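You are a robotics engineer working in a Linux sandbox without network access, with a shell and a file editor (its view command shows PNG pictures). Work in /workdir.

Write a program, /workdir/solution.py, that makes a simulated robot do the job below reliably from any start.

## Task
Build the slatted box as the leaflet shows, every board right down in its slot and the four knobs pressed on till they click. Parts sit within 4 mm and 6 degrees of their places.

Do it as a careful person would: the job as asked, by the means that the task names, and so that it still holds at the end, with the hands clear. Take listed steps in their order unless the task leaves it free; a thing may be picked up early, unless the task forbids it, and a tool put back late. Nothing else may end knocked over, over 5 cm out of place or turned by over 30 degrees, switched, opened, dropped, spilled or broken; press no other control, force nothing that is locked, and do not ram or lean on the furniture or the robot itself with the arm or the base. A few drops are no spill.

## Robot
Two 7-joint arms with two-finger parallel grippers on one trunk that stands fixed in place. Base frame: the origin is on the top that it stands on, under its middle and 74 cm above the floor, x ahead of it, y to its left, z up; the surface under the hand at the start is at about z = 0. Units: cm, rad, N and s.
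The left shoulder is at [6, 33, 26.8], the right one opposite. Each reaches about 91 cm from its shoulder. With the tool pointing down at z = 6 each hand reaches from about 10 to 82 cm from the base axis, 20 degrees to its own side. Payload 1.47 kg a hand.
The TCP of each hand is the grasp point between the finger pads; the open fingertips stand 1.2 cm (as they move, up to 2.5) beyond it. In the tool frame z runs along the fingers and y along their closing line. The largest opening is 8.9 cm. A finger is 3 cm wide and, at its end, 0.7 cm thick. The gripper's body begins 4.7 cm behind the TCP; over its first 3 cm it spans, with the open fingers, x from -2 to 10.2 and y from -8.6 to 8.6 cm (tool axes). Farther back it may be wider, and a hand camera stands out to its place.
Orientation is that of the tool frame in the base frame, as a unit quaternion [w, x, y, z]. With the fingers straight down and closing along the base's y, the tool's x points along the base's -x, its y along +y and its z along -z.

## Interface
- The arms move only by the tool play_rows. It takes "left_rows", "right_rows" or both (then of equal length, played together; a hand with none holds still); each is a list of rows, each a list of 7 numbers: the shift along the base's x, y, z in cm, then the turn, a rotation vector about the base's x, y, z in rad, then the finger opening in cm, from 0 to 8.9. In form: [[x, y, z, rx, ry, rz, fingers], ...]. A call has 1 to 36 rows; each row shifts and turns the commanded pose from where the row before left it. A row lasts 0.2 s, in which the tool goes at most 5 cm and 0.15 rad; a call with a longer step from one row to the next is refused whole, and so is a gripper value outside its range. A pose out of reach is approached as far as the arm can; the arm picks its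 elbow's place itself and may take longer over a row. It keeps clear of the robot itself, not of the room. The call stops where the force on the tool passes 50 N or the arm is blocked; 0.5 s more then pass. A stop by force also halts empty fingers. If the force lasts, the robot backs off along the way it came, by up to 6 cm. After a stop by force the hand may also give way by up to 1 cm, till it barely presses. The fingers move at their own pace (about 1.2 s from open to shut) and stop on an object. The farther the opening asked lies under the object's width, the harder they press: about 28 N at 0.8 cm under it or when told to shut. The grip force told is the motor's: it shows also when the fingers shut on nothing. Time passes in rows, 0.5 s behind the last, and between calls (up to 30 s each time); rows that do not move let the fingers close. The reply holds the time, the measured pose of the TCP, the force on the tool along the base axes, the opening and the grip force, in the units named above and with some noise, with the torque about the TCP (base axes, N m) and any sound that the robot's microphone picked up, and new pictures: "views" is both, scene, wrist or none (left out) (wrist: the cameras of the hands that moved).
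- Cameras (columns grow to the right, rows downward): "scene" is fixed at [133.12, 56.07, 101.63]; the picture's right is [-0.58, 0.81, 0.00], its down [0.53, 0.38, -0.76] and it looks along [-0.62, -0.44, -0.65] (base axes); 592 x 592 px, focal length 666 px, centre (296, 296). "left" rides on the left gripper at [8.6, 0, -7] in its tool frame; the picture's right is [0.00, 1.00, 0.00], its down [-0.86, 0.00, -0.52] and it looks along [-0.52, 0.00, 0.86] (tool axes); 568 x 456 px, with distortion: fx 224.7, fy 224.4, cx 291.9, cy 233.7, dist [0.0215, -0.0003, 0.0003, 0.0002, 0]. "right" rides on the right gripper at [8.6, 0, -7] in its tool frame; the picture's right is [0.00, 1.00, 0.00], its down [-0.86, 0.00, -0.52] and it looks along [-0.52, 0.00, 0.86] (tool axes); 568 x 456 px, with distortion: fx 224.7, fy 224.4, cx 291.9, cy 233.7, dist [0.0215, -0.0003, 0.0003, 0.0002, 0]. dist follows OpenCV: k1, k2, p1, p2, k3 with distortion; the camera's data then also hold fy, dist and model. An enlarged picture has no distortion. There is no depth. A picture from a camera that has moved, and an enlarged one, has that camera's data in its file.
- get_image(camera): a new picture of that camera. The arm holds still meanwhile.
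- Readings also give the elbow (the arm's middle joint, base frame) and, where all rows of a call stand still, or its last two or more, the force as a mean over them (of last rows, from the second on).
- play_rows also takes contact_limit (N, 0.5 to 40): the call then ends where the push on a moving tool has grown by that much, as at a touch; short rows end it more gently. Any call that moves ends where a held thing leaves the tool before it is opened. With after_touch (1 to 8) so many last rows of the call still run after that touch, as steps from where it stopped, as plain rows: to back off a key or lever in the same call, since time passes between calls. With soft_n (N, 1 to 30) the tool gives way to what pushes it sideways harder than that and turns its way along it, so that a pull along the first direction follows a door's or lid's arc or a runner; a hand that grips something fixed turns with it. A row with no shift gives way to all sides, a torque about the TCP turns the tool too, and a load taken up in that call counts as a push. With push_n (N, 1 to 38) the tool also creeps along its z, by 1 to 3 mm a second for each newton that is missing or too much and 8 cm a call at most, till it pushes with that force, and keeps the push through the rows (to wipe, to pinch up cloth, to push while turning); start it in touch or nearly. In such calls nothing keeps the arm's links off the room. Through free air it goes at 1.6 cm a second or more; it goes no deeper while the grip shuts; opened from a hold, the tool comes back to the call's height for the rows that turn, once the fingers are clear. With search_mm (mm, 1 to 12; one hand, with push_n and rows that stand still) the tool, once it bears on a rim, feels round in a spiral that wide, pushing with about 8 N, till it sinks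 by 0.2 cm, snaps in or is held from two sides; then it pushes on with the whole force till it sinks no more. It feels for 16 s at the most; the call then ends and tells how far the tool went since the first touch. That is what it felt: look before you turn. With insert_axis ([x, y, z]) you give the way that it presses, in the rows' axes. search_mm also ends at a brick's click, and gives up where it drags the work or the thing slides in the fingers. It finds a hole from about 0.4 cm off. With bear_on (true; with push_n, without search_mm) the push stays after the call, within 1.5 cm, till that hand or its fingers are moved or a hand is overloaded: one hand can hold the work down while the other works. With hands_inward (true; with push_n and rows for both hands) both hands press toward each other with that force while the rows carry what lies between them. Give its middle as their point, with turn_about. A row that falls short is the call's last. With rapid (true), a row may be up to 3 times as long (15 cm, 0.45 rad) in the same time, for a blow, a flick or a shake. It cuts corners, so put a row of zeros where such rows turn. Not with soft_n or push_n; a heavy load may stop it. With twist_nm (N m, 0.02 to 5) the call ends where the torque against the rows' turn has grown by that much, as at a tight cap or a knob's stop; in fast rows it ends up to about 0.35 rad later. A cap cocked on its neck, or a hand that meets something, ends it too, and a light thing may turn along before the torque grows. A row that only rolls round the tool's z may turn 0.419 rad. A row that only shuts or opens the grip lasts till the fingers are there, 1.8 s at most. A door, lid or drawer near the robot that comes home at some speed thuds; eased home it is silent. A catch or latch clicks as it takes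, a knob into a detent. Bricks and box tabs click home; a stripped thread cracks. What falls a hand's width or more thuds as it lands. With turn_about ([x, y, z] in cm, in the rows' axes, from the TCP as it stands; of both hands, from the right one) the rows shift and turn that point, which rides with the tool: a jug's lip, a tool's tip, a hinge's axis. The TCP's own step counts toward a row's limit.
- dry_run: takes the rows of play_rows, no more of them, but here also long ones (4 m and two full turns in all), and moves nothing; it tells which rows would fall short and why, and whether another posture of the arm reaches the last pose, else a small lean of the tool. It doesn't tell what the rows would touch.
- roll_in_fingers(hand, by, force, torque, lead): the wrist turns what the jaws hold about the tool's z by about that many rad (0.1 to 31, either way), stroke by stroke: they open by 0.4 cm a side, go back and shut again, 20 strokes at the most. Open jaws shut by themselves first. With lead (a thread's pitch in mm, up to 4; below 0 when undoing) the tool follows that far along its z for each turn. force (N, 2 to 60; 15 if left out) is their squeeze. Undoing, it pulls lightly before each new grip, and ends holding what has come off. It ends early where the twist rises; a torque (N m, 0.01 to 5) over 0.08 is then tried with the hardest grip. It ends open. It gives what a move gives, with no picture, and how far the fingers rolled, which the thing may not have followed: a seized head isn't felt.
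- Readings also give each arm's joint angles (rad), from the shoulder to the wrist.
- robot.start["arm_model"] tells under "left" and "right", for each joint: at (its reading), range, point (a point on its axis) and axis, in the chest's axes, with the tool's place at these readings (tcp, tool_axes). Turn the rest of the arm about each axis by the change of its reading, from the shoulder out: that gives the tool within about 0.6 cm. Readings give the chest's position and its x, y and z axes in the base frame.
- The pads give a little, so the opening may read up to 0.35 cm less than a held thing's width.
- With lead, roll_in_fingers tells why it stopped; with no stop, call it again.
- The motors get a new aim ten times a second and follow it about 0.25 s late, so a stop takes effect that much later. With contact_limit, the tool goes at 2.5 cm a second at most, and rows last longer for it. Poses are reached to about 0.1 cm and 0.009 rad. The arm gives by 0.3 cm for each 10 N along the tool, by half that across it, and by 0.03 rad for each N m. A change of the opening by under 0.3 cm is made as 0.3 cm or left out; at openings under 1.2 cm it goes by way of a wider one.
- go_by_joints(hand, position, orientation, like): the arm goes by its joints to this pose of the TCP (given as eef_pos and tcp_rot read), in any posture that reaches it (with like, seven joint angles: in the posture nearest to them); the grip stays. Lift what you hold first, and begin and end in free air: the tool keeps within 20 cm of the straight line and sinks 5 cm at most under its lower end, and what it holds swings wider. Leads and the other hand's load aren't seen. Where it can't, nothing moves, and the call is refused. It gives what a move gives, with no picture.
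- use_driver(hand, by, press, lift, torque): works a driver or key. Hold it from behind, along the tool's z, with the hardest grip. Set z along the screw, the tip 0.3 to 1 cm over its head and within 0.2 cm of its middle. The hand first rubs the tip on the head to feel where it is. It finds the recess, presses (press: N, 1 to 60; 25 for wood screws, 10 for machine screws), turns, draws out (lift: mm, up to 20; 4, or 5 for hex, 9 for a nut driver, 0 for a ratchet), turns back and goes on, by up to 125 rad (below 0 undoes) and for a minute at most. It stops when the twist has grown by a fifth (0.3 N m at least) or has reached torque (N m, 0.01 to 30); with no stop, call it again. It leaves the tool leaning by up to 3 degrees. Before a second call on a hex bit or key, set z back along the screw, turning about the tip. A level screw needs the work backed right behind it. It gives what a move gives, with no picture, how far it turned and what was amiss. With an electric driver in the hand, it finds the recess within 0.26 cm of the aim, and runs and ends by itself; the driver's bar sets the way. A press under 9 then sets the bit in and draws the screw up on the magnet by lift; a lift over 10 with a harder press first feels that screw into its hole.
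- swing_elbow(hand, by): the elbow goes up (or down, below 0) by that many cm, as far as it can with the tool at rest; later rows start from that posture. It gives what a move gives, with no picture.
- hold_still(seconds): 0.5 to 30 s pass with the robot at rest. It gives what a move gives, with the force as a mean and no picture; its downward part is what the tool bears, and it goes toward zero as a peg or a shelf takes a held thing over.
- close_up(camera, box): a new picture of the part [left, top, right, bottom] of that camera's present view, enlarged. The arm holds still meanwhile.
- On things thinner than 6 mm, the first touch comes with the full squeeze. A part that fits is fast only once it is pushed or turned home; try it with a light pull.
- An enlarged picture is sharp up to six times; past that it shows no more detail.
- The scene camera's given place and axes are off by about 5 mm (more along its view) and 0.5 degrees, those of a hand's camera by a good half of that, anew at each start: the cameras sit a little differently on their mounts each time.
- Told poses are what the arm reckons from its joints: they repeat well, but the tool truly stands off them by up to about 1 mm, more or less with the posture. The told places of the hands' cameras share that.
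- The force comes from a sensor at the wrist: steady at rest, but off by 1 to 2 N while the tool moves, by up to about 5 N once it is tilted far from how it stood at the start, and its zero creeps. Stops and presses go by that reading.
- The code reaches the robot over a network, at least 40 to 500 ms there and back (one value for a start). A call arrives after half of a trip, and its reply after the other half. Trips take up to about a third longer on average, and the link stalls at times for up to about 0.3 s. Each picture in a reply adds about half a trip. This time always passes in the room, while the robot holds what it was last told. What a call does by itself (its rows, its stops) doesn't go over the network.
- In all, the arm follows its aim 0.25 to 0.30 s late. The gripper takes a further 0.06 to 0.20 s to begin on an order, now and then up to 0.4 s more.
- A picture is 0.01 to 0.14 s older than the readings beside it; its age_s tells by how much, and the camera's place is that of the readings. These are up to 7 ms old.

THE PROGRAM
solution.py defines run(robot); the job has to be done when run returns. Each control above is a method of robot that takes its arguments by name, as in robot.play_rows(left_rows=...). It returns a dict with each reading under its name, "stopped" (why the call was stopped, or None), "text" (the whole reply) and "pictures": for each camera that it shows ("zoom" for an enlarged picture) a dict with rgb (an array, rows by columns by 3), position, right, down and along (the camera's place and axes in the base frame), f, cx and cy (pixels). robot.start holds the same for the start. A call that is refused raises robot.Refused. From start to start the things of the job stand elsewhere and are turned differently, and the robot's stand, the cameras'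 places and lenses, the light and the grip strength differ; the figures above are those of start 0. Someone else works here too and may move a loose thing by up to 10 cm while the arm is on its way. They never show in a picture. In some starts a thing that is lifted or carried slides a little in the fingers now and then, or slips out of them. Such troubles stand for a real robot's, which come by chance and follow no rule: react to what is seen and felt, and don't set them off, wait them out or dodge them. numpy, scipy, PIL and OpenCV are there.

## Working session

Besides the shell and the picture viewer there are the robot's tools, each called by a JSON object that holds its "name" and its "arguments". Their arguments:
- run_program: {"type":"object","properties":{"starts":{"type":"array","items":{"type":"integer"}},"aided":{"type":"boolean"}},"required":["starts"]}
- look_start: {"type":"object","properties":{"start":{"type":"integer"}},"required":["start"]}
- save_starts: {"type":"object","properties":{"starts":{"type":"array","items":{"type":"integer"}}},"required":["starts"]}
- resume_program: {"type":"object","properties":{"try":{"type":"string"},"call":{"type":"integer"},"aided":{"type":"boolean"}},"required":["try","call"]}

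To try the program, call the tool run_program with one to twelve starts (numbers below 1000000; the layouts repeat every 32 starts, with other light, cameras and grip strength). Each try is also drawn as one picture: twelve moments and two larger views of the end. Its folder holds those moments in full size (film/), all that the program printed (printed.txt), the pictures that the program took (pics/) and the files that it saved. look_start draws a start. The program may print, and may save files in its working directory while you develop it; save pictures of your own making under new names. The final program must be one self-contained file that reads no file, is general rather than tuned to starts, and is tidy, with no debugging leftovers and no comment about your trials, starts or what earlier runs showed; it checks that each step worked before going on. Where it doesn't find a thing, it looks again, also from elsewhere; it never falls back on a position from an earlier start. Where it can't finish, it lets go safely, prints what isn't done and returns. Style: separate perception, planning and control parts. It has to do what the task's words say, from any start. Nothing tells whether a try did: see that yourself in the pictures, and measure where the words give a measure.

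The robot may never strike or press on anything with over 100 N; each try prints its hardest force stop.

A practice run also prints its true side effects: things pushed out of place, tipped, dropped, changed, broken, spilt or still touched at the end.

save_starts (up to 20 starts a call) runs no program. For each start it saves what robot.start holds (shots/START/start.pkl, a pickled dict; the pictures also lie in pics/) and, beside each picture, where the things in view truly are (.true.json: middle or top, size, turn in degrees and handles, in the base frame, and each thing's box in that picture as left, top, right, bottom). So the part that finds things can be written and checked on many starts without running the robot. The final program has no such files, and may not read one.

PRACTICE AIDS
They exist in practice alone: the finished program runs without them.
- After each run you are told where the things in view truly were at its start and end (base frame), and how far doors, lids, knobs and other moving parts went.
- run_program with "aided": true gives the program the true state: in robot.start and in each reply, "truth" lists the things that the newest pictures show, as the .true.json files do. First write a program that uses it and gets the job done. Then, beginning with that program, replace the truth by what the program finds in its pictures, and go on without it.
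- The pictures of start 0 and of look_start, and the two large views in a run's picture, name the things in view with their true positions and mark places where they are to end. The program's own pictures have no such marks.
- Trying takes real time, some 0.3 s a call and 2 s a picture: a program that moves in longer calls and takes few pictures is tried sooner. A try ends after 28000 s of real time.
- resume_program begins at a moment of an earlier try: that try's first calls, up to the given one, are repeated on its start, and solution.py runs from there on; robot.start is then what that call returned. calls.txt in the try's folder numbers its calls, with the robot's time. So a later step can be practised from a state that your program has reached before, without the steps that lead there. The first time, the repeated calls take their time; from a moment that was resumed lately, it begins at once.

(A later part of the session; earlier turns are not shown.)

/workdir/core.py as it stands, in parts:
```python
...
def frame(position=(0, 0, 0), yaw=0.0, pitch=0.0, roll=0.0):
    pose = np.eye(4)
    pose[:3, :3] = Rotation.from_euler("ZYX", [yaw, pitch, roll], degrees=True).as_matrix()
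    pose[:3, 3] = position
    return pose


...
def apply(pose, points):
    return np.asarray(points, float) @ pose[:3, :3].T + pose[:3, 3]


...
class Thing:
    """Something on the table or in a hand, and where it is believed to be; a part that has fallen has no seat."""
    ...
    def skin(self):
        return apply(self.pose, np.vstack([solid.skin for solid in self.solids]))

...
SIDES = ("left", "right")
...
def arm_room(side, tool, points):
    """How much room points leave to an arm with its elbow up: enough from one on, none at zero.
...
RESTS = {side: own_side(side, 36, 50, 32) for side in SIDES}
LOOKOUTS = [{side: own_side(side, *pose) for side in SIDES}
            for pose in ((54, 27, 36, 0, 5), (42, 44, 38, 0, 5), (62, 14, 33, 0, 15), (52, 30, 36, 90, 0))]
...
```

{"name": "run_program", "arguments": {"starts": [164,165,166,167,168,169,170,171,172,173,174,175]}}

```text
start 164: the program ran to its end; ended at 897 s after 438 calls; force stops 0; side effects: none; picture: runs/026_start164/film.png
truly, at the start (base frame, cm): mortised floor board middle [55.8, -2.8, 0.9], turned 87.0 degrees; corner post middle [51.1, 34.8, 6.8], turned -159.0 degrees; corner post middle [48.9, 40.6, 6.8], turned 111.0 degrees; corner post middle [43.1, 38.4, 6.8], turned -159.0 degrees; corner post middle [45.3, 32.6, 6.8], turned -69.0 degrees; side slat middle [51.6, -37.2, 2.8], turned 58.0 degrees; side slat middle [58.7, -41.6, 2.8], turned 58.0 degrees; side slat middle [55.1, -39.4, 2.8], turned 58.0 degrees; side slat middle [48.0, -34.9, 2.8], turned 58.0 degrees; end board middle [49.0, 16.2, 5.4], turned -162.0 degrees; end board middle [46.4, 24.4, 5.4], turned -162.0 degrees; divider board middle [47.7, 20.3, 5.4], turned -162.0 degrees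; post knob middle [33.6, -44.4, 1.2], turned -81.0 degrees; post knob middle [34.0, -24.5, 1.2], turned 126.0 degrees; post knob middle [38.7, -31.6, 1.2], turned -13.0 degrees; post knob middle [37.4, -12.9, 1.2], turned -141.0 degrees
truly, at the end (base frame, cm): mortised floor board middle [55.8, -2.8, 0.9], turned 87.0 degrees; corner post middle [50.2, 8.3, 6.4], turned -93.0 degrees; corner post middle [61.4, -13.8, 6.4], turned 87.0 degrees; corner post middle [62.6, 7.6, 6.4], turned 177.0 degrees; corner post middle [49.0, -13.1, 6.4], turned -3.0 degrees; side slat middle [62.3, -3.1, 4.1], turned 87.0 degrees; side slat middle [49.3, -2.4, 4.1], turned 87.0 degrees; side slat middle [49.3, -2.4, 8.7], turned 87.0 degrees; side slat middle [62.3, -3.1, 8.7], turned 87.0 degrees; end board middle [55.3, -13.7, 6.4], turned 177.0 degrees; end board middle [56.4, 8.3, 6.4], turned 176.0 degrees; divider board middle [55.7, -2.8, 5.2], turned 177.0 degrees; post knob middle [50.2, 8.3, 12.4], turned -21.0 degrees; post knob middle [49.0, -13.1, 12.4], turned 148.0 degrees; post knob middle [61.4, -13.8, 12.4], turned -4.0 degrees; post knob middle [62.6, 7.6, 12.4], turned -127.0 degrees

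start 165: the program ran to its end; ended at 829 s after 361 calls; force stops 0; side effects: none; picture: runs/026_start165/film.png
truly, at the start (base frame, cm): mortised floor board middle [50.1, -7.5, 0.9], turned 89.0 degrees; corner post middle [54.6, 25.3, 6.8], turned 170.0 degrees; corner post middle [55.6, 31.4, 6.8], turned 80.0 degrees; corner post middle [49.5, 32.4, 6.8], turned 170.0 degrees; corner post middle [48.4, 26.3, 6.8], turned -100.0 degrees; side slat middle [56.1, -39.6, 2.8], turned 93.0 degrees; side slat middle [64.5, -39.2, 2.8], turned 93.0 degrees; side slat middle [60.3, -39.4, 2.8], turned 93.0 degrees; side slat middle [51.9, -39.8, 2.8], turned 93.0 degrees; end board middle [44.5, 10.8, 5.4], turned 180.0 degrees; end board middle [44.6, 19.4, 5.4], turned 180.0 degrees; divider board middle [44.6, 15.1, 5.4], turned 180.0 degrees; post knob middle [31.9, -58.9, 1.2], turned 145.0 degrees; post knob middle [39.7, -39.3, 1.2], turned -156.0 degrees; post knob middle [23.1, -27.5, 1.2], turned -146.0 degrees; post knob middle [34.3, -25.9, 1.2], turned -9.0 degrees
truly, at the end (base frame, cm): mortised floor board middle [50.1, -7.5, 0.9], turned 89.0 degrees; corner post middle [44.0, 3.3, 6.4], turned -91.0 degrees; corner post middle [43.7, -18.1, 6.4], turned -1.0 degrees; corner post middle [56.5, 3.2, 6.4], turned 179.0 degrees; corner post middle [56.2, -18.2, 6.4], turned 89.0 degrees; side slat middle [56.6, -7.5, 4.1], turned -91.0 degrees; side slat middle [43.6, -7.4, 4.1], turned -91.0 degrees; side slat middle [43.7, -7.4, 8.7], turned -91.0 degrees; side slat middle [56.6, -7.6, 8.7], turned -91.0 degrees; end board middle [49.8, -18.5, 6.4], turned 179.0 degrees; end board middle [50.4, 3.5, 6.4],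 turned 179.0 degrees; divider board middle [50.1, -7.5, 5.2], turned 179.0 degrees; post knob middle [43.7, -18.1, 12.4], turned -143.0 degrees; post knob middle [56.5, 3.2, 12.4], turned -116.0 degrees; post knob middle [44.0, 3.3, 12.4], turned -100.0 degrees; post knob middle [56.2, -18.2, 12.4], turned -12.0 degrees

start 166: the program ran to its end; ended at 839 s after 387 calls; force stops 0; side effects: none; picture: runs/026_start166/film.png
truly, at the start (base frame, cm): mortised floor board middle [57.0, -5.2, 0.9], turned 105.0 degrees; corner post middle [57.3, 32.9, 6.8], turned -173.0 degrees; corner post middle [56.6, 39.0, 6.8], turned 97.0 degrees; corner post middle [50.4, 38.3, 6.8], turned -173.0 degrees; corner post middle [51.2, 32.1, 6.8], turned -83.0 degrees; side slat middle [61.4, -36.0, 2.8], turned 72.0 degrees; side slat middle [69.4, -38.6, 2.8], turned 72.0 degrees; side slat middle [65.4, -37.3, 2.8], turned 72.0 degrees; side slat middle [57.4, -34.7, 2.8], turned 72.0 degrees; end board middle [45.5, 16.8, 5.4], turned -153.0 degrees; end board middle [41.6, 24.4, 5.4], turned -153.0 degrees; divider board middle [43.6, 20.6, 5.4], turned -153.0 degrees; post knob middle [23.7, -32.9, 1.2], turned -74.0 degrees; post knob middle [41.8, -33.0, 1.2], turned -157.0 degrees; post knob middle [40.5, -26.4, 1.2], turned 173.0 degrees; post knob middle [39.4, -12.7, 1.2], turned -76.0 degrees
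truly, at the end (base frame, cm): mortised floor board middle [57.0, -5.2, 0.9], turned 105.0 degrees; corner post middle [60.4, 6.7, 6.4], turned -165.0 degrees; corner post middle [53.7, -17.1, 6.4], turned 14.0 degrees; corner post middle [65.7, -14.0, 6.4], turned 105.0 degrees; corner post middle [48.4, 3.6, 6.4], turned -74.0 degrees; side slat middle [63.3, -3.7, 4.1], turned -76.0 degrees; side slat middle [50.8, -6.8, 4.1], turned -75.0 degrees; side slat middle [50.8, -6.9, 8.7], turned 104.0 degrees; side slat middle [63.3, -3.5, 8.7], turned -76.0 degrees; end board middle [59.9, -15.8, 6.4], turned -166.0 degrees; end board middle [54.3, 5.5, 6.4], turned -166.0 degrees; divider board middle [57.0, -5.2, 5.2], turned -165.0 degrees; post knob middle [48.4, 3.6, 12.4], turned 31.0 degrees; post knob middle [60.4, 6.7, 12.4], turned -125.0 degrees; post knob middle [53.7, -17.1, 12.4], turned 160.0 degrees; post knob middle [65.7, -14.0, 12.4], turned -91.0 degrees

start 167: the program ran to its end; ended at 731 s after 347 calls; force stops 0; side effects: none; picture: runs/026_start167/film.png
truly, at the start (base frame, cm): mortised floor board middle [55.8, -7.0, 0.9], turned -27.0 degrees; corner post middle [61.1, 34.9, 6.8], turned 165.0 degrees; corner post middle [62.7, 40.9, 6.8], turned 75.0 degrees; corner post middle [56.7, 42.5, 6.8], turned 165.0 degrees; corner post middle [55.1, 36.5, 6.8], turned -105.0 degrees; side slat middle [57.0, -35.4, 2.8], turned 104.0 degrees; side slat middle [65.1, -33.4, 2.8], turned 104.0 degrees; side slat middle [61.1, -34.4, 2.8], turned 104.0 degrees; side slat middle [52.9, -36.4, 2.8], turned 104.0 degrees; end board middle [62.5, 17.7, 5.4], turned -168.0 degrees; end board middle [60.7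, 26.1, 5.4], turned -168.0 degrees; divider board middle [61.6, 21.9, 5.4], turned -168.0 degrees; post knob middle [30.7, -28.6, 1.2], turned -152.0 degrees; post knob middle [33.5, -40.6, 1.2], turned 7.0 degrees; post knob middle [41.9, -27.6, 1.2], turned -61.0 degrees; post knob middle [35.5, -18.4, 1.2], turned 175.0 degrees
truly, at the end (base frame, cm): mortised floor board middle [55.8, -7.0, 0.9], turned -27.0 degrees; corner post middle [68.2, -6.4, 6.4], turned 153.0 degrees; corner post middle [43.4, -7.6, 6.4], turned -27.0 degrees; corner post middle [62.5, -17.5, 6.4], turned 62.0 degrees; corner post middle [49.2, 3.4, 6.4], turned -117.0 degrees; side slat middle [58.7, -1.3, 4.1], turned 153.0 degrees; side slat middle [52.8, -12.8, 4.1], turned 153.0 degrees; side slat middle [52.9, -12.9, 8.7], turned 153.0 degrees; side slat middle [58.8, -1.3, 8.7], turned 153.0 degrees; end board middle [65.6, -12.0, 6.4], turned -117.0 degrees; end board middle [46.0, -2.0, 6.4], turned 62.0 degrees; divider board middle [55.8, -7.1, 5.2], turned 63.0 degrees; post knob middle [43.4, -7.6, 12.4], turned -90.0 degrees; post knob middle [62.5, -17.5, 12.4], turned 41.0 degrees; post knob middle [68.2, -6.4, 12.4], turned -55.0 degrees; post knob middle [49.2, 3.4, 12.4], turned -158.0 degrees

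start 168: the program ran to its end; ended at 934 s after 435 calls; force stops 0; side effects: none; picture: runs/026_start168/film.png
truly, at the start (base frame, cm): mortised floor board middle [54.1, -17.9, 0.9], turned 102.0 degrees; corner post middle [59.7, 24.5, 6.8], turned -162.0 degrees; corner post middle [57.8, 30.4, 6.8], turned 108.0 degrees; corner post middle [51.9, 28.5, 6.8], turned -162.0 degrees; corner post middle [53.8, 22.6, 6.8], turned -72.0 degrees; side slat middle [59.8, -46.5, 2.8], turned 63.0 degrees; side slat middle [67.2, -50.4, 2.8], turned 63.0 degrees; side slat middle [63.5, -48.4, 2.8], turned 63.0 degrees; side slat middle [56.0, -44.6, 2.8], turned 63.0 degrees; end board middle [47.8, 2.6, 5.4], turned -153.0 degrees; end board middle [43.9, 10.3, 5.4], turned -153.0 degrees; divider board middle [45.8, 6.4, 5.4], turned -153.0 degrees; post knob middle [45.5, -47.7, 1.2], turned 59.0 degrees; post knob middle [44.9, -39.6, 1.2], turned -145.0 degrees; post knob middle [23.3, -31.7, 1.2], turned 120.0 degrees; post knob middle [37.5, -25.5, 1.2], turned -10.0 degrees
truly, at the end (base frame, cm): mortised floor board middle [54.1, -17.8, 0.9], turned 102.0 degrees; corner post middle [45.8, -8.7, 6.4], turned -77.0 degrees; corner post middle [62.4, -27.0, 6.4], turned 102.0 degrees; corner post middle [50.3, -29.6, 6.4], turned 12.0 degrees; corner post middle [57.9, -6.1, 6.4], turned -168.0 degrees; side slat middle [60.5, -16.5, 4.1], turned 102.0 degrees; side slat middle [47.8, -19.2, 4.1], turned -78.0 degrees; side slat middle [47.8, -19.2, 8.7], turned 102.0 degrees; side slat middle [60.4, -16.5, 8.7], turned 102.0 degrees; end board middle [51.8, -7.1, 6.4], turned -168.0 degrees; end board middle [56.3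, -28.5, 6.4], turned -168.0 degrees; divider board middle [54.1, -17.8, 5.2], turned -168.0 degrees; post knob middle [45.8, -8.7, 12.4], turned 145.0 degrees; post knob middle [50.3, -29.6, 12.4], turned -146.0 degrees; post knob middle [57.9, -6.1, 12.4], turned -109.0 degrees; post knob middle [62.4, -27.0, 12.4], turned -16.0 degrees

start 169: the program ran to its end; ended at 1077 s after 540 calls; force stops 0; side effects: none; picture: runs/026_start169/film.png
truly, at the start (base frame, cm): mortised floor board middle [51.2, -4.8, 0.9], turned 165.0 degrees; corner post middle [58.2, 31.6, 6.8], turned 174.0 degrees; corner post middle [58.9, 37.8, 6.8], turned 84.0 degrees; corner post middle [52.7, 38.5, 6.8], turned 174.0 degrees; corner post middle [52.1, 32.3, 6.8], turned -96.0 degrees; side slat middle [57.3, -37.4, 2.8], turned 96.0 degrees; side slat middle [65.7, -36.5, 2.8], turned 96.0 degrees; side slat middle [61.5, -37.0, 2.8], turned 96.0 degrees; side slat middle [53.1, -37.9, 2.8], turned 96.0 degrees; end board middle [43.8, 14.0, 5.4], turned -175.0 degrees; end board middle [43.0, 22.6, 5.4], turned -175.0 degrees; divider board middle [43.4, 18.3, 5.4], turned -175.0 degrees; post knob middle [37.6, -43.6, 1.2], turned 86.0 degrees; post knob middle [46.1, -35.0, 1.2], turned -7.0 degrees; post knob middle [34.7, -36.0, 1.2], turned 141.0 degrees; post knob middle [40.1, -22.5, 1.2], turned -167.0 degrees
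truly, at the end (base frame, cm): mortised floor board middle [51.2, -4.8, 0.9], turned 165.0 degrees; corner post middle [63.2, -1.7, 6.4], turned 165.0 degrees; corner post middle [42.5, 4.0, 6.4], turned -105.0 degrees; corner post middle [59.9, -13.6, 6.4], turned 75.0 degrees; corner post middle [39.3, -8.0, 6.4], turned -15.0 degrees; side slat middle [52.9, 1.4, 4.1], turned 165.0 degrees; side slat middle [49.5, -11.0, 4.1], turned 165.0 degrees; side slat middle [49.4, -11.0, 8.7], turned 165.0 degrees; side slat middle [52.9, 1.4, 8.7], turned 165.0 degrees; end board middle [61.8, -7.7, 6.4], turned -106.0 degrees; end board middle [40.6, -2.0, 6.4], turned 75.0 degrees; divider board middle [51.2, -4.9, 5.2], turned 75.0 degrees; post knob middle [39.3, -8.0, 12.4], turned 132.0 degrees; post knob middle [59.9, -13.6, 12.4], turned 30.0 degrees; post knob middle [42.5, 4.0, 12.4], turned -165.0 degrees; post knob middle [63.2, -1.7, 12.4], turned -161.0 degrees

start 170: the program ran to its end; ended at 1342 s after 613 calls; force stops 0; side effects: none; picture: runs/026_start170/film.png
truly, at the start (base frame, cm): mortised floor board middle [55.3, 0.7, 0.9], turned 135.0 degrees; corner post middle [43.2, 35.2, 6.8], turned -157.0 degrees; corner post middle [40.7, 40.9, 6.8], turned 113.0 degrees; corner post middle [35.0, 38.5, 6.8], turned -157.0 degrees; corner post middle [37.5, 32.8, 6.8], turned -67.0 degrees; side slat middle [57.1, -32.1, 2.8], turned 104.0 degrees; side slat middle [65.2, -30.1, 2.8], turned 104.0 degrees; side slat middle [61.2, -31.1, 2.8], turned 104.0 degrees; side slat middle [53.0, -33.1, 2.8], turned 104.0 degrees; end board middle [60.3, 22.7, 5.4], turned -169.0 degrees; end board middle [58.7,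 31.1, 5.4], turned -169.0 degrees; divider board middle [59.5, 26.9, 5.4], turned -169.0 degrees; post knob middle [35.0, -39.7, 1.2], turned 113.0 degrees; post knob middle [43.2, -22.0, 1.2], turned -110.0 degrees; post knob middle [46.3, -31.1, 1.2], turned -1.0 degrees; post knob middle [36.5, -21.7, 1.2], turned 118.0 degrees
truly, at the end (base frame, cm): mortised floor board middle [55.3, 0.7, 0.9], turned 135.0 degrees; corner post middle [67.3, -2.4, 6.4], turned 135.0 degrees; corner post middle [58.6, -11.2, 6.4], turned 45.0 degrees; corner post middle [52.1, 12.7, 6.4], turned -135.0 degrees; corner post middle [43.4, 3.9, 6.4], turned -44.0 degrees; side slat middle [59.9, 5.3, 4.1], turned 135.0 degrees; side slat middle [50.8, -3.9, 4.1], turned -45.0 degrees; side slat middle [50.9, -3.9, 8.7], turned 135.0 degrees; side slat middle [60.0, 5.3, 8.7], turned 135.0 degrees; end board middle [47.6, 8.6, 6.4], turned -135.0 degrees; end board middle [63.2, -7.0, 6.4], turned -134.0 degrees; divider board middle [55.4, 0.8, 5.2], turned -135.0 degrees; post knob middle [43.4, 3.9, 12.4], turned 149.0 degrees; post knob middle [67.3, -2.4, 12.4], turned -92.0 degrees; post knob middle [58.6, -11.2, 12.4], turned 15.0 degrees; post knob middle [52.1, 12.7, 12.4], turned 149.0 degrees

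start 171: the program ran to its end; ended at 854 s after 422 calls; force stops 0; side effects: none; picture: runs/026_start171/film.png
truly, at the start (base frame, cm): mortised floor board middle [58.6, -13.1, 0.9], turned 77.0 degrees; corner post middle [64.1, 23.4, 6.8], turned 155.0 degrees; corner post middle [66.7, 29.1, 6.8], turned 65.0 degrees; corner post middle [61.1, 31.7, 6.8], turned 155.0 degrees; corner post middle [58.4, 26.1, 6.8], turned -115.0 degrees; side slat middle [59.0, -42.3, 2.8], turned 79.0 degrees; side slat middle [67.2, -43.9, 2.8], turned 79.0 degrees; side slat middle [63.1, -43.1, 2.8], turned 79.0 degrees; side slat middle [54.8, -41.5, 2.8], turned 79.0 degrees; end board middle [52.3, 5.6, 5.4], turned 180.0 degrees; end board middle [52.4, 14.2, 5.4], turned 180.0 degrees; divider board middle [52.3, 9.9, 5.4], turned 180.0 degrees; post knob middle [38.6, -58.2, 1.2], turned 118.0 degrees; post knob middle [45.0, -36.7, 1.2], turned 169.0 degrees; post knob middle [41.1, -41.7, 1.2], turned 173.0 degrees; post knob middle [42.9, -28.4, 1.2], turned 123.0 degrees
truly, at the end (base frame, cm): mortised floor board middle [58.6, -13.1, 0.9], turned 76.0 degrees; corner post middle [62.1, -24.9, 6.4], turned 77.0 degrees; corner post middle [55.1, -1.2, 6.4], turned -104.0 degrees; corner post middle [50.1, -22.1, 6.4], turned -14.0 degrees; corner post middle [67.1, -4.1, 6.4], turned 166.0 degrees; side slat middle [64.9, -14.6, 4.1], turned 76.0 degrees; side slat middle [52.3, -11.6, 4.1], turned 76.0 degrees; side slat middle [52.3, -11.7, 8.7], turned 76.0 degrees; side slat middle [64.9, -14.6, 8.7], turned 76.0 degrees; end board middle [56.1, -23.8, 6.4], turned 166.0 degrees; end board middle [61.2, -2.4, 6.4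], turned 167.0 degrees; divider board middle [58.6, -13.1, 5.2], turned 166.0 degrees; post knob middle [67.1, -4.1, 12.4], turned -177.0 degrees; post knob middle [50.1, -22.1, 12.4], turned -174.0 degrees; post knob middle [62.1, -24.9, 12.4], turned -170.0 degrees; post knob middle [55.1, -1.2, 12.4], turned 140.0 degrees

start 172: the program ran to its end; ended at 1178 s after 523 calls; force stops 0; side effects: none; picture: runs/026_start172/film.png
truly, at the start (base frame, cm): mortised floor board middle [57.1, 0.8, 0.9], turned -173.0 degrees; corner post middle [45.8, 43.3, 6.8], turned 157.0 degrees; corner post middle [48.2, 49.0, 6.8], turned 67.0 degrees; corner post middle [42.5, 51.4, 6.8], turned 157.0 degrees; corner post middle [40.1, 45.7, 6.8], turned -113.0 degrees; side slat middle [57.4, -21.0, 2.8], turned 93.0 degrees; side slat middle [65.8, -20.6, 2.8], turned 93.0 degrees; side slat middle [61.6, -20.8, 2.8], turned 93.0 degrees; side slat middle [53.2, -21.3, 2.8], turned 93.0 degrees; end board middle [48.6, 21.3, 5.4], turned -163.0 degrees; end board middle [46.0, 29.5, 5.4], turned -163.0 degrees; divider board middle [47.3, 25.4, 5.4], turned -163.0 degrees; post knob middle [42.0, -40.0, 1.2], turned -68.0 degrees; post knob middle [45.2, -34.5, 1.2], turned 113.0 degrees; post knob middle [36.5, -20.5, 1.2], turned 34.0 degrees; post knob middle [35.6, -5.9, 1.2], turned 70.0 degrees
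truly, at the end (base frame, cm): mortised floor board middle [57.1, 0.9, 0.9], turned -173.0 degrees; corner post middle [66.9, 8.3, 6.4], turned -173.0 degrees; corner post middle [68.5, -3.9, 6.4], turned 97.0 degrees; corner post middle [47.3, -6.6, 6.4], turned 8.0 degrees; corner post middle [45.7, 5.7, 6.4], turned -83.0 degrees; side slat middle [56.3, 7.3, 4.1], turned 7.0 degrees; side slat middle [57.9, -5.5, 4.1], turned 7.0 degrees; side slat middle [57.9, -5.5, 8.7], turned 7.0 degrees; side slat middle [56.4, 7.4, 8.7], turned 7.0 degrees; end board middle [46.2, -0.5, 6.4], turned 97.0 degrees; end board middle [68.0, 2.2, 6.4], turned 97.0 degrees; divider board middle [57.1, 0.9, 5.2], turned 97.0 degrees; post knob middle [45.7, 5.7, 12.4], turned 1.0 degrees; post knob middle [68.5, -3.9, 12.4], turned 134.0 degrees; post knob middle [66.9, 8.3, 12.4], turned 23.0 degrees; post knob middle [54.1, 4.9, 3.1], turned -35.0 degrees
Can't go on: there is no way to bring the next knob to its place.
Not done: knob, 1 of 4.

start 173: the program ran to its end; ended at 864 s after 402 calls; force stops 0; side effects: slatted leaflet is still touched; picture: runs/026_start173/film.png
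truly, at the start (base frame, cm): mortised floor board middle [50.9, -5.9, 0.9], turned 4.0 degrees; corner post middle [42.3, 21.0, 6.8], turned 172.0 degrees; corner post middle [43.2, 27.1, 6.8], turned 82.0 degrees; corner post middle [37.0, 28.0, 6.8], turned 172.0 degrees; corner post middle [36.1, 21.9, 6.8], turned -98.0 degrees; side slat middle [57.2, -29.5, 2.8], turned 85.0 degrees; side slat middle [65.6, -30.2, 2.8], turned 85.0 degrees; side slat middle [61.4, -29.8, 2.8], turned 85.0 degrees; side slat middle [53.1, -29.1, 2.8], turned 85.0 degrees; end board middle [57.7, 11.3, 5.4], turned 166.0 degrees; end board middle [59.9, 19.6, 5.4], turned 166.0 degrees; divider board middle [58.8, 15.4, 5.4], turned 166.0 degrees; post knob middle [44.6, -27.1, 1.2], turned 58.0 degrees; post knob middle [37.6, -39.0, 1.2], turned -64.0 degrees; post knob middle [34.9, -32.1, 1.2], turned -125.0 degrees; post knob middle [38.9, -19.7, 1.2], turned 166.0 degrees
truly, at the end (base frame, cm): mortised floor board middle [50.9, -5.9, 0.9], turned 4.0 degrees; corner post middle [39.8, -0.5, 6.4], turned -86.0 degrees; corner post middle [61.1, 1.0, 6.4], turned -176.0 degrees; corner post middle [40.7, -12.8, 6.4], turned 4.0 degrees; corner post middle [62.0, -11.3, 6.4], turned 94.0 degrees; side slat middle [50.5, 0.5, 4.1], turned 4.0 degrees; side slat middle [51.4, -12.4, 4.1], turned -176.0 degrees; side slat middle [51.5, -12.3, 8.7], turned -176.0 degrees; side slat middle [50.5, 0.6, 8.7], turned 4.0 degrees; end board middle [39.9, -6.7, 6.4], turned 94.0 degrees; end board middle [61.9, -5.2, 6.4], turned 94.0 degrees; divider board middle [50.9, -5.9, 5.2], turned 94.0 degrees; post knob middle [61.1, 1.0, 12.4], turned 77.0 degrees; post knob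 middle [39.8, -0.5, 12.4], turned 3.0 degrees; post knob middle [40.7, -12.8, 12.4], turned -92.0 degrees; post knob middle [62.0, -11.3, 12.4], turned 165.0 degrees

start 174: the program ran to its end; ended at 774 s after 340 calls; force stops 0; side effects: none; picture: runs/026_start174/film.png
truly, at the start (base frame, cm): mortised floor board middle [57.3, 10.8, 0.9], turned -164.0 degrees; corner post middle [54.9, 45.3, 6.8], turned 166.0 degrees; corner post middle [56.3, 51.3, 6.8], turned 76.0 degrees; corner post middle [50.3, 52.8, 6.8], turned 166.0 degrees; corner post middle [48.8, 46.8, 6.8], turned -104.0 degrees; side slat middle [60.4, -14.3, 2.8], turned 64.0 degrees; side slat middle [67.9, -18.0, 2.8], turned 64.0 degrees; side slat middle [64.1, -16.1, 2.8], turned 64.0 degrees; side slat middle [56.6, -12.5, 2.8], turned 64.0 degrees; end board middle [49.2, 27.4, 5.4], turned 156.0 degrees; end board middle [52.7, 35.3, 5.4], turned 156.0 degrees; divider board middle [50.9, 31.3, 5.4], turned 156.0 degrees; post knob middle [29.1, -34.4, 1.2], turned -27.0 degrees; post knob middle [43.2, -32.4, 1.2], turned -120.0 degrees; post knob middle [42.6, -20.4, 1.2], turned -177.0 degrees; post knob middle [39.7, -2.5, 1.2], turned -105.0 degrees
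truly, at the end (base frame, cm): mortised floor board middle [57.3, 10.8, 0.9], turned -164.0 degrees; corner post middle [65.8, 19.7, 6.4], turned -164.0 degrees; corner post middle [69.3, 7.9, 6.4], turned 106.0 degrees; corner post middle [48.8, 1.8, 6.4], turned 17.0 degrees; corner post middle [45.3, 13.7, 6.4], turned -74.0 degrees; side slat middle [55.4, 17.0, 4.1], turned 17.0 degrees; side slat middle [59.1, 4.6, 4.1], turned 16.0 degrees; side slat middle [59.1, 4.6, 8.7], turned 16.0 degrees; side slat middle [55.5, 17.1, 8.7], turned 16.0 degrees; end board middle [67.8, 13.9, 6.4], turned 107.0 degrees; end board middle [46.7, 7.7, 6.4], turned 106.0 degrees; divider board middle [57.3, 10.8, 5.2], turned 106.0 degrees; post knob middle [48.8, 1.8, 12.4], turned 11.0 degrees; post knob middle [45.3, 13.7, 12.4], turned -71.0 degrees; post knob middle [65.8, 19.7, 12.4], turned -124.0 degrees; post knob middle [69.3, 7.9, 12.4], turned -72.0 degrees

start 175: the program ran to its end; ended at 778 s after 354 calls; force stops 0; side effects: none; picture: runs/026_start175/film.png
truly, at the start (base frame, cm): mortised floor board middle [50.1, -4.8, 0.9], turned -159.0 degrees; corner post middle [50.3, 32.4, 6.8], turned 171.0 degrees; corner post middle [51.2, 38.6, 6.8], turned 81.0 degrees; corner post middle [45.1, 39.5, 6.8], turned 171.0 degrees; corner post middle [44.1, 33.4, 6.8], turned -99.0 degrees; side slat middle [59.1, -33.8, 2.8], turned 73.0 degrees; side slat middle [67.2, -36.3, 2.8], turned 73.0 degrees; side slat middle [63.2, -35.1, 2.8], turned 73.0 degrees; side slat middle [55.1, -32.6, 2.8], turned 73.0 degrees; end board middle [42.4, 14.3, 5.4], turned 179.0 degrees; end board middle [42.5, 22.9, 5.4], turned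 179.0 degrees; divider board middle [42.4, 18.6, 5.4], turned 179.0 degrees; post knob middle [47.9, -44.9, 1.2], turned -171.0 degrees; post knob middle [47.1, -31.5, 1.2], turned -88.0 degrees; post knob middle [29.0, -21.9, 1.2], turned 57.0 degrees; post knob middle [35.7, -21.9, 1.2], turned -100.0 degrees
truly, at the end (base frame, cm): mortised floor board middle [50.2, -4.8, 0.9], turned -159.0 degrees; corner post middle [57.9, 4.9, 6.4], turned -159.0 degrees; corner post middle [42.4, -14.4, 6.4], turned 21.0 degrees; corner post middle [62.4, -6.6, 6.4], turned 111.0 degrees; corner post middle [37.9, -2.9, 6.4], turned -69.0 degrees; side slat middle [47.8, 1.2, 4.1], turned 21.0 degrees; side slat middle [52.5, -10.8, 4.1], turned 21.0 degrees; side slat middle [52.6, -10.8, 8.7], turned 21.0 degrees; side slat middle [47.9, 1.3, 8.7], turned 21.0 degrees; end board middle [39.9, -8.8, 6.4], turned 111.0 degrees; end board middle [60.4, -0.8, 6.4], turned 111.0 degrees; divider board middle [50.2, -4.8, 5.2], turned 111.0 degrees; post knob middle [57.9, 4.9, 12.4], turned -115.0 degrees; post knob middle [62.4, -6.6, 12.4], turned -63.0 degrees; post knob middle [42.4, -14.4, 12.4], turned 69.0 degrees; post knob middle [37.9, -2.9, 12.4], turned -77.0 degrees
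```

```bash
cd /workdir; ls runs/026_start173 | head; tail -12 runs/026_start173/calls.txt | cut -c1-260; echo; grep -n -i "left the tool\|leant\|blocked" runs/026_start1*/calls.txt | cut -c1-220 | head -30; cat pz.py
```

```text
calls.txt
film
film.png
pics
printed.txt
solution.py
391 840.3 s play_rows
392 842.2 s play_rows
393 843.6 s play_rows
394 845.0 s play_rows
395 848.3 s play_rows
396 848.5 s close_up
397 851.7 s play_rows
398 854.8 s play_rows
399 854.9 s close_up
400 855.1 s close_up
401 861.4 s play_rows
402 864.0 s play_rows

import sys,glob,cv2,numpy as np
fs=sorted(glob.glob(f'runs/{sys.argv[1]}/pics/*_zoom.png'))
a,b=int(sys.argv[2]),int(sys.argv[3]); w=int(sys.argv[4]) if len(sys.argv)>4 else 320
ims=[]
for f in fs:
    n=int(f.split('/')[-1][:3])
    if a<=n<=b:
        im=cv2.resize(cv2.imread(f),(w,int(w*.8)),interpolation=cv2.INTER_AREA); cv2.putText(im,str(n),(5,20),0,.6,(0,0,255),2); ims.append(im)
n=min(1280//w,len(ims))
while len(ims)%n: ims.append(ims[0]*0)
cv2.imwrite('pics/pv.png',np.vstack([np.hstack(ims[i:i+n]) for i in range(0,len(ims),n)]))
```

View /workdir/runs/026_start173/film.png

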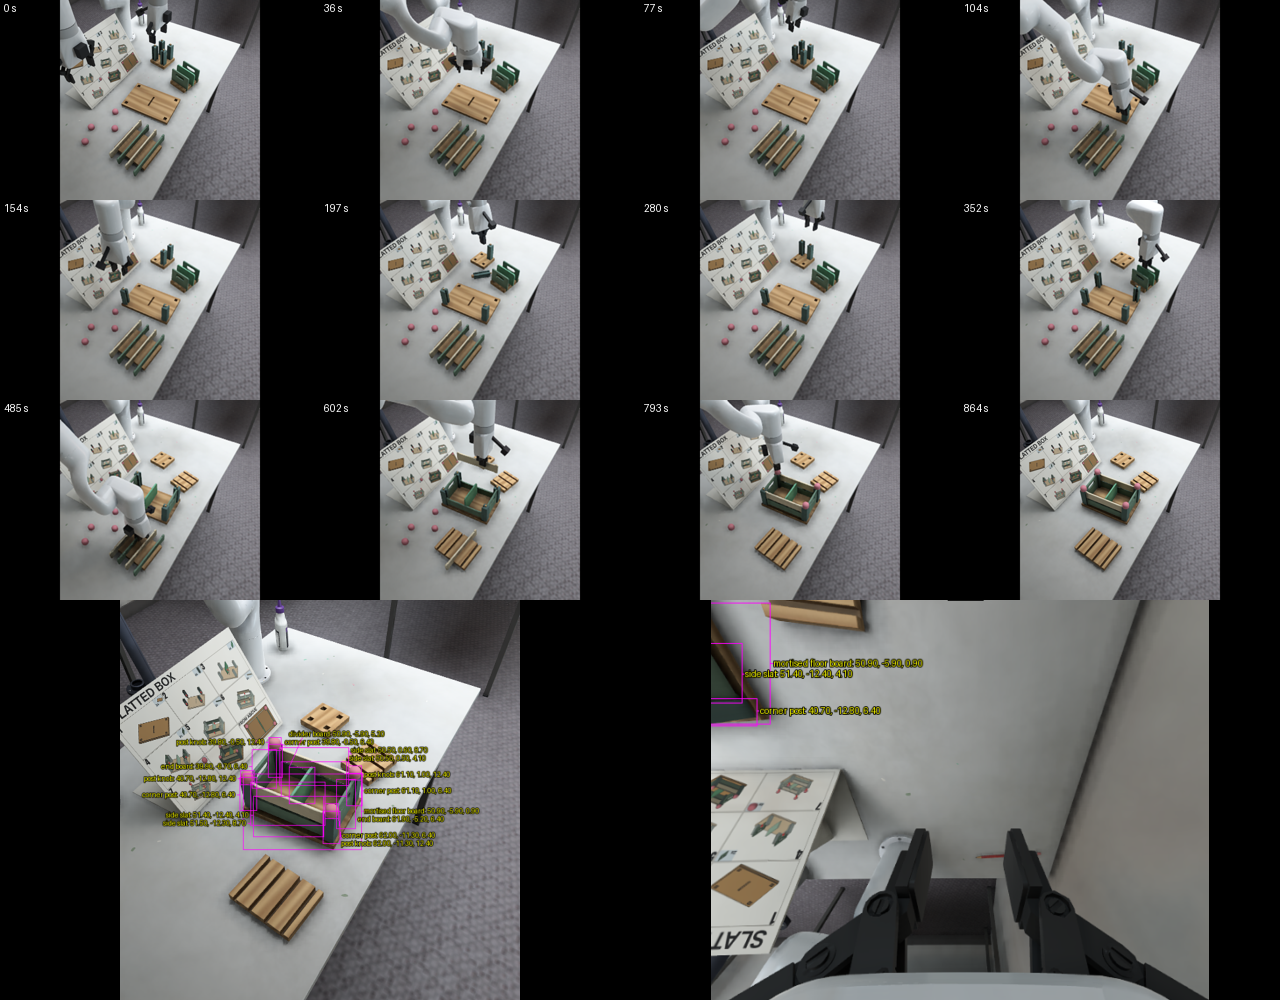

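```bash
cd /workdir && cat > t48.py <<'E'
import re,glob,numpy as np
from core import *
L={}
for d in sorted(glob.glob('runs/0[1-9]*_start*/log.txt')):
    m=re.findall(r'fit leaflet.*at \[(.*?)\] (\S+)',open(d).read())
    if m: L.setdefault(int(d.split('start')[1].split('/')[0])%32,[]).append(([float(v) for v in m[-1][0].split(',')],float(m[-1][1])))
for s in sorted(L):
    p,y=L[s][-1]; leaf=Thing('leaflet',frame(p,y)); pts=leaf.skin()
    print(s,len(L[s]),p[:2],y,'corners',apply(leaf.pose,[(-15.6,-21.3,26.4),(-15.6,21.3,26.4)])[:,:2].round(0).tolist(),'rest',[round(float(arm_room(q,RESTS[q],pts)),1) for q in SIDES],'lookouts',[round(float(min(arm_room(q,l[q],pts) for q in SIDES)),1) for l in LOOKOUTS])
print(L[13])
E
python t48.py; ls -d runs/*start{13,45,77,109,141} 2>/dev/null; grep -l "still touched" -r runs/*/printed.txt | head
```

```text
0 5 [31.58, 1.52] -6.2 corners [[14.0, -18.0], [18.0, 24.0]] rest [5.2, 3.3] lookouts [3.6, 3.3, 3.9, 3.5]
1 3 [30.16, 4.33] 17.2 corners [[22.0, -21.0], [9.0, 20.0]] rest [4.5, 4.5] lookouts [4.6, 4.6, 4.4, 4.6]
2 5 [27.22, -2.67] -3.9 corners [[10.0, -23.0], [13.0, 20.0]] rest [5.3, 1.0] lookouts [1.2, 1.0, 1.4, 1.1]
3 4 [29.5, -3.06] 5.7 corners [[16.0, -26.0], [12.0, 17.0]] rest [6.2, 1.6] lookouts [2.3, 1.8, 2.6, 2.2]
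4 2 [31.22, 1.31] 3.3 corners [[17.0, -21.0], [14.0, 22.0]] rest [5.0, 3.0] lookouts [3.6, 3.1, 3.9, 3.5]
5 3 [26.92, 1.14] -4.5 corners [[10.0, -19.0], [13.0, 24.0]] rest [4.0, 2.5] lookouts [2.5, 2.4, 2.7, 2.5]
6 2 [31.99, 3.11] 4.8 corners [[18.0, -19.0], [15.0, 23.0]] rest [4.6, 3.8] lookouts [4.2, 3.9, 3.9, 4.3]
7 2 [29.67, -0.38] 6.6 corners [[17.0, -23.0], [12.0, 19.0]] rest [5.3, 2.3] lookouts [2.9, 2.4, 3.2, 2.9]
8 4 [29.59, -4.24] -5.0 corners [[12.0, -24.0], [16.0, 18.0]] rest [6.4, 0.9] lookouts [1.3, 0.9, 1.6, 1.3]
9 3 [32.93, -0.07] -5.2 corners [[15.0, -20.0], [19.0, 23.0]] rest [6.0, 3.0] lookouts [3.4, 3.1, 3.7, 3.4]
10 4 [29.43, -4.56] -0.7 corners [[14.0, -26.0], [14.0, 17.0]] rest [6.5, 0.8] lookouts [1.4, 0.9, 1.7, 1.3]
11 3 [31.45, -3.11] -15.8 corners [[11.0, -19.0], [22.0, 22.0]] rest [7.1, 2.4] lookouts [2.5, 2.4, 2.7, 2.5]
12 3 [30.98, -0.53] 3.2 corners [[17.0, -23.0], [14.0, 20.0]] rest [5.5, 2.5] lookouts [3.1, 2.6, 3.3, 3.0]
13 4 [28.3, -2.75] -0.8 corners [[12.0, -24.0], [13.0, 19.0]] rest [5.6, 1.0] lookouts [1.5, 1.1, 1.8, 1.4]
14 4 [27.55, -1.65] -0.7 corners [[12.0, -23.0], [12.0, 20.0]] rest [5.1, 1.2] lookouts [1.6, 1.2, 1.8, 1.5]
15 3 [28.83, 5.7] -1.4 corners [[13.0, -15.0], [14.0, 27.0]] rest [3.0, 4.2] lookouts [2.6, 2.9, 2.2, 2.6]
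16 3 [30.86, 0.69] 2.0 corners [[16.0, -21.0], [15.0, 21.0]] rest [5.1, 2.7] lookouts [3.2, 2.8, 3.5, 3.2]
17 4 [30.34, 4.45] 5.8 corners [[17.0, -18.0], [13.0, 24.0]] rest [3.8, 3.8] lookouts [3.5, 3.7, 3.2, 3.5]
18 3 [34.32, 0.52] -6.5 corners [[16.0, -19.0], [21.0, 23.0]] rest [6.3, 3.5] lookouts [4.0, 3.6, 4.2, 3.9]
19 3 [31.72, -11.49] 3.3 corners [[17.0, -34.0], [15.0, 9.0]] rest [9.5, 1.6] lookouts [2.5, 1.9, 2.7, 2.4]
20 4 [35.6, 3.25] -7.8 corners [[17.0, -16.0], [23.0, 26.0]] rest [6.3, 4.8] lookouts [5.2, 4.8, 5.2, 5.1]
21 3 [32.81, 6.58] 5.8 corners [[19.0, -16.0], [15.0, 26.0]] rest [3.8, 5.1] lookouts [3.3, 3.7, 3.0, 3.4]
22 4 [29.09, 1.51] -0.4 corners [[13.0, -20.0], [14.0, 23.0]] rest [4.4, 2.6] lookouts [2.9, 2.6, 3.2, 2.9]
23 4 [29.45, 2.77] -3.6 corners [[13.0, -18.0], [15.0, 25.0]] rest [4.1, 3.3] lookouts [3.5, 3.3, 3.3, 3.4]
24 2 [32.24, -2.07] 15.6 corners [[23.0, -27.0], [11.0, 14.0]] rest [7.0, 4.0] lookouts [4.8, 4.3, 5.1, 4.8]
25 2 [30.0, 6.82] 6.7 corners [[17.0, -16.0], [12.0, 26.0]] rest [2.9, 4.5] lookouts [2.6, 2.9, 2.4, 2.7]
26 2 [30.76, 0.73] 14.6 corners [[21.0, -24.0], [10.0, 17.0]] rest [5.7, 3.7] lookouts [4.4, 3.9, 4.7, 4.4]
27 3 [29.2, 5.64] 5.6 corners [[16.0, -17.0], [12.0, 25.0]] rest [3.1, 4.0] lookouts [2.9, 3.1, 2.6, 2.9]
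28 2 [27.24, -0.83] 5.0 corners [[14.0, -23.0], [10.0, 19.0]] rest [5.0, 1.4] lookouts [1.9, 1.5, 2.2, 1.8]
29 2 [32.76, 10.45] -1.1 corners [[17.0, -11.0], [18.0, 32.0]] rest [3.4, 6.5] lookouts [2.6, 3.2, 2.3, 2.7]
30 1 [37.21, -0.57] -0.4 corners [[21.0, -22.0], [22.0, 21.0]] rest [7.2, 4.3] lookouts [4.9, 4.4, 5.2, 4.9]
31 2 [28.58, 6.5] 9.2 corners [[17.0, -17.0], [10.0, 25.0]] rest [2.9, 4.2] lookouts [2.8, 2.9, 2.5, 2.8]
[([28.27, -2.77, 0.02], -0.7), ([28.08, -2.78, 0.05], -0.8), ([27.96, -2.98, 0.07], -0.8), ([28.3, -2.75, -0.01], -0.8)]
runs/017_start45
runs/019_start13
runs/022_start77
runs/024_start141
```

```bash
cd /workdir && cat > solution.py <<'E'
def run(robot):
    print(robot.start["text"])
    r = robot.hold_still(seconds=1)
    print(r["text"])
    robot.close_up(camera="scene", box=[0, 0, 296, 296])
E
sed -n '/^4[0-9][0-9]\|^5/p' runs/026_start172/calls.txt | awk '{printf "%s:%s:%s ", $1,$2,substr($4,1,2)}'; ls runs/026_start172/pics | tail -4
```

```text
5:13.7:pl 50:106.5:pl 51:106.7:cl 52:107.0:cl 53:108.9:pl 54:112.2:pl 55:113.5:pl 56:116.2:pl 57:116.4:cl 58:116.9:cl 59:120.9:pl 400:846.5:pl 401:846.6:cl 402:847.6:cl 403:850.3:pl 404:853.4:pl 405:854.7:pl 406:856.4:pl 407:857.6:pl 408:859.3:pl 409:860.7:pl 410:863.4:pl 411:865.3:pl 412:867.1:pl 413:868.6:pl 414:869.9:pl 415:875.2:pl 416:877.9:pl 417:879.1:sw 418:882.2:pl 419:883.4:sw 420:886.2:pl 421:886.4:cl 422:889.2:pl 423:892.2:pl 424:893.7:pl 425:897.0:pl 426:899.7:pl 427:901.6:pl 428:905.1:pl 429:906.2:sw 430:906.5:cl 431:909.9:pl 432:912.9:pl 433:913.1:cl 434:913.3:cl 435:920.8:pl 436:923.9:pl 437:924.0:cl 438:927.2:pl 439:930.3:pl 440:930.5:cl 441:930.7:cl 442:960.6:pl 443:961.8:sw 444:961.9:cl 445:964.7:pl 446:967.8:pl 447:968.7:pl 448:970.1:pl 449:973.4:pl 450:977.1:pl 451:977.3:cl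 452:978.6:cl 453:981.6:pl 454:984.6:pl 455:985.9:pl 456:987.5:pl 457:989.0:pl 458:990.3:pl 459:993.2:pl 460:995.1:pl 461:996.9:pl 462:998.4:pl 463:999.7:pl 464:1001.6:pl 465:1005.1:pl 466:1005.3:cl 467:1008.7:pl 468:1011.7:pl 469:1012.0:cl 470:1012.2:cl 471:1019.6:pl 472:1022.7:pl 473:1022.9:cl 474:1026.2:pl 475:1029.3:pl 476:1029.4:cl 477:1029.7:cl 478:1057.2:pl 479:1059.7:pl 480:1060.8:sw 481:1063.1:pl 482:1063.3:cl 483:1066.1:pl 484:1069.1:pl 485:1070.6:pl 486:1073.9:pl 487:1076.6:pl 488:1079.2:pl 489:1080.2:sw 490:1080.4:cl 491:1081.5:cl 492:1084.2:pl 493:1087.1:pl 494:1088.4:pl 495:1090.0:pl 496:1091.7:pl 497:1093.0:pl 498:1095.6:pl 499:1097.5:pl 500:1099.3:pl 501:1100.8:pl 502:1102.1:pl 503:1104.0:pl 504:1106.9:pl 505:1109.6:pl 506:1112.3:pl 507:1114.9:pl 508:1115.1:cl 509:1118.5:pl 510:1121.5:pl 511:1121.8:cl 512:1122.0:cl 513:1129.7:pl 514:1132.8:pl 515:1133.0:cl 516:1136.4:pl 517:1139.5:pl 518:1139.7:cl 519:1139.9:cl 520:1172.5:pl 521:1173.5:sw 522:1176.1:pl 523:1177.7:sw 573_zoom.json
573_zoom.png
574_zoom.json
574_zoom.png
```

{"name": "resume_program", "arguments": {"try": "026_start173", "call": 402}}

```text
start 173: the program ran to its end; ended at 866 s after 2 calls; force stops 0; side effects: slatted leaflet is still touched; picture: runs/027_start173/film.png
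truly, at the start (base frame, cm): mortised floor board middle [50.9, -5.9, 0.9], turned 4.0 degrees; corner post middle [42.3, 21.0, 6.8], turned 172.0 degrees; corner post middle [43.2, 27.1, 6.8], turned 82.0 degrees; corner post middle [37.0, 28.0, 6.8], turned 172.0 degrees; corner post middle [36.1, 21.9, 6.8], turned -98.0 degrees; side slat middle [57.2, -29.5, 2.8], turned 85.0 degrees; side slat middle [65.6, -30.2, 2.8], turned 85.0 degrees; side slat middle [61.4, -29.8, 2.8], turned 85.0 degrees; side slat middle [53.1, -29.1, 2.8], turned 85.0 degrees; end board middle [57.7, 11.3, 5.4], turned 166.0 degrees; end board middle [59.9, 19.6, 5.4], turned 166.0 degrees; divider board middle [58.8, 15.4, 5.4], turned 166.0 degrees; post knob middle [44.6, -27.1, 1.2], turned 58.0 degrees; post knob middle [37.6, -39.0, 1.2], turned -64.0 degrees; post knob middle [34.9, -32.1, 1.2], turned -125.0 degrees; post knob middle [38.9, -19.7, 1.2], turned 166.0 degrees
truly, at the end (base frame, cm): mortised floor board middle [50.9, -5.9, 0.9], turned 4.0 degrees; corner post middle [39.8, -0.5, 6.4], turned -86.0 degrees; corner post middle [61.1, 1.0, 6.4], turned -176.0 degrees; corner post middle [40.7, -12.8, 6.4], turned 4.0 degrees; corner post middle [62.0, -11.3, 6.4], turned 94.0 degrees; side slat middle [50.5, 0.5, 4.1], turned 4.0 degrees; side slat middle [51.4, -12.4, 4.1], turned -176.0 degrees; side slat middle [51.5, -12.3, 8.7], turned -176.0 degrees; side slat middle [50.5, 0.6, 8.7], turned 4.0 degrees; end board middle [39.9, -6.7, 6.4], turned 94.0 degrees; end board middle [61.9, -5.2, 6.4], turned 94.0 degrees; divider board middle [50.9, -5.9, 5.2], turned 94.0 degrees; post knob middle [61.1, 1.0, 12.4], turned 77.0 degrees; post knob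 middle [39.8, -0.5, 12.4], turned 3.0 degrees; post knob middle [40.7, -12.8, 12.4], turned -92.0 degrees; post knob middle [62.0, -11.3, 12.4], turned 165.0 degrees
t: 864.0
left_eef_pos: [36.03, 49.97, 31.98]
left_tcp_rot: [0.002, 1.0, -0.002, -0.002]
left_wrist_force: [0.3, -0.3, 0.4]
left_torque: [0.04, 0.03, 0.01]
left_opening: 2.27
left_finger_force: 0.0
left_joint angles: [-0.318, -0.459, -0.157, 2.21, -0.07, 1.391, -0.45]
left_elbow: [-2.2, 31.19, 55.41]
right_eef_pos: [35.98, -50.0, 32.08]
right_tcp_rot: [0.0, 1.0, 0.0, -0.002]
right_wrist_force: [-0.1, 0.8, -0.1]
right_torque: [-0.14, 0.0, -0.02]
right_opening: 4.51
right_finger_force: 0.1
right_joint angles: [-0.443, -0.456, -0.056, 2.21, -0.028, 1.391, -0.489]
right_elbow: [-1.48, -29.8, 55.39]
right joints allow a turn about the tool's z of: [4.887, -3.84]
chest position: [0.0, 0.01, 26.8]
chest axes: [[1.0, 0.0, 0.0], [0.0, 1.0, 0.0], [0.0, 0.0, 1.0]]
t: 865.7
left_eef_pos: [36.03, 49.97, 31.98]
left_tcp_rot: [0.002, 1.0, -0.002, -0.002]
left_wrist_force: [0.4, -0.3, 0.4]
left_mean force: [0.36, -0.33, 0.43]
left_torque: [0.05, 0.05, 0.01]
left_opening: 2.27
left_finger_force: 0.0
left_joint angles: [-0.318, -0.459, -0.157, 2.21, -0.07, 1.391, -0.45]
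left_elbow: [-2.2, 31.19, 55.41]
right_eef_pos: [35.99, -49.96, 32.07]
right_tcp_rot: [0.001, 1.0, 0.0, -0.002]
right_wrist_force: [-0.1, 0.8, -0.1]
right_mean force: [-0.16, 0.74, -0.02]
right_torque: [-0.13, 0.01, -0.03]
right_opening: 4.51
right_finger_force: 0.0
right_joint angles: [-0.443, -0.456, -0.054, 2.21, -0.028, 1.389, -0.489]
right_elbow: [-1.48, -29.8, 55.39]
chest position: [0.0, 0.01, 26.8]
chest axes: [[1.0, 0.0, 0.0], [0.0, 1.0, 0.0], [0.0, 0.0, 1.0]]
```

```bash
cd /workdir && ls runs/027_start173/pics; cp runs/027_start173/pics/*zoom.png pics/a.png
```

```text
455_zoom.json
455_zoom.png
```

View /workdir/pics/a.png

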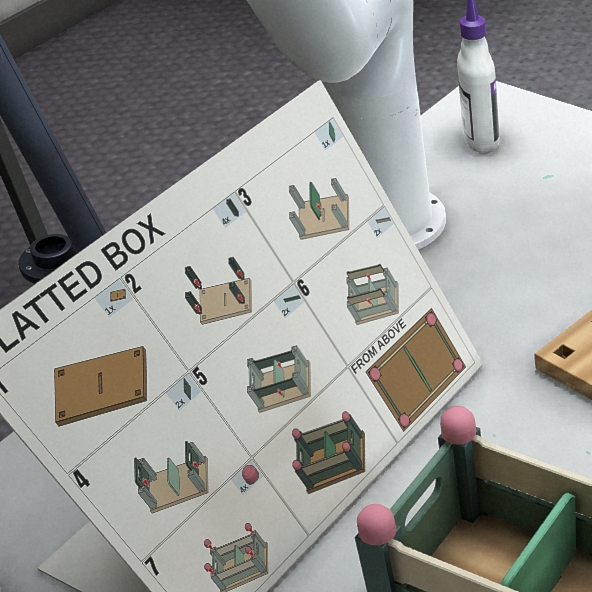

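```bash
cd /workdir && cat > solution.py <<'E'
import numpy as np
def run(robot):
    r = robot.play_rows(left_rows=[[0.2, -3.5, 0.3, 0, 0.04, 0, 2.3]] * 16)
    robot.get_image(camera="left")
    r = robot.play_rows(right_rows=[[1, 1.7, 0.3, 0, 0, 0, 4.5]] * 10)
    print(r["text"][-700:])
    robot.get_image(camera="left")
E
```

```text
(no output)
```

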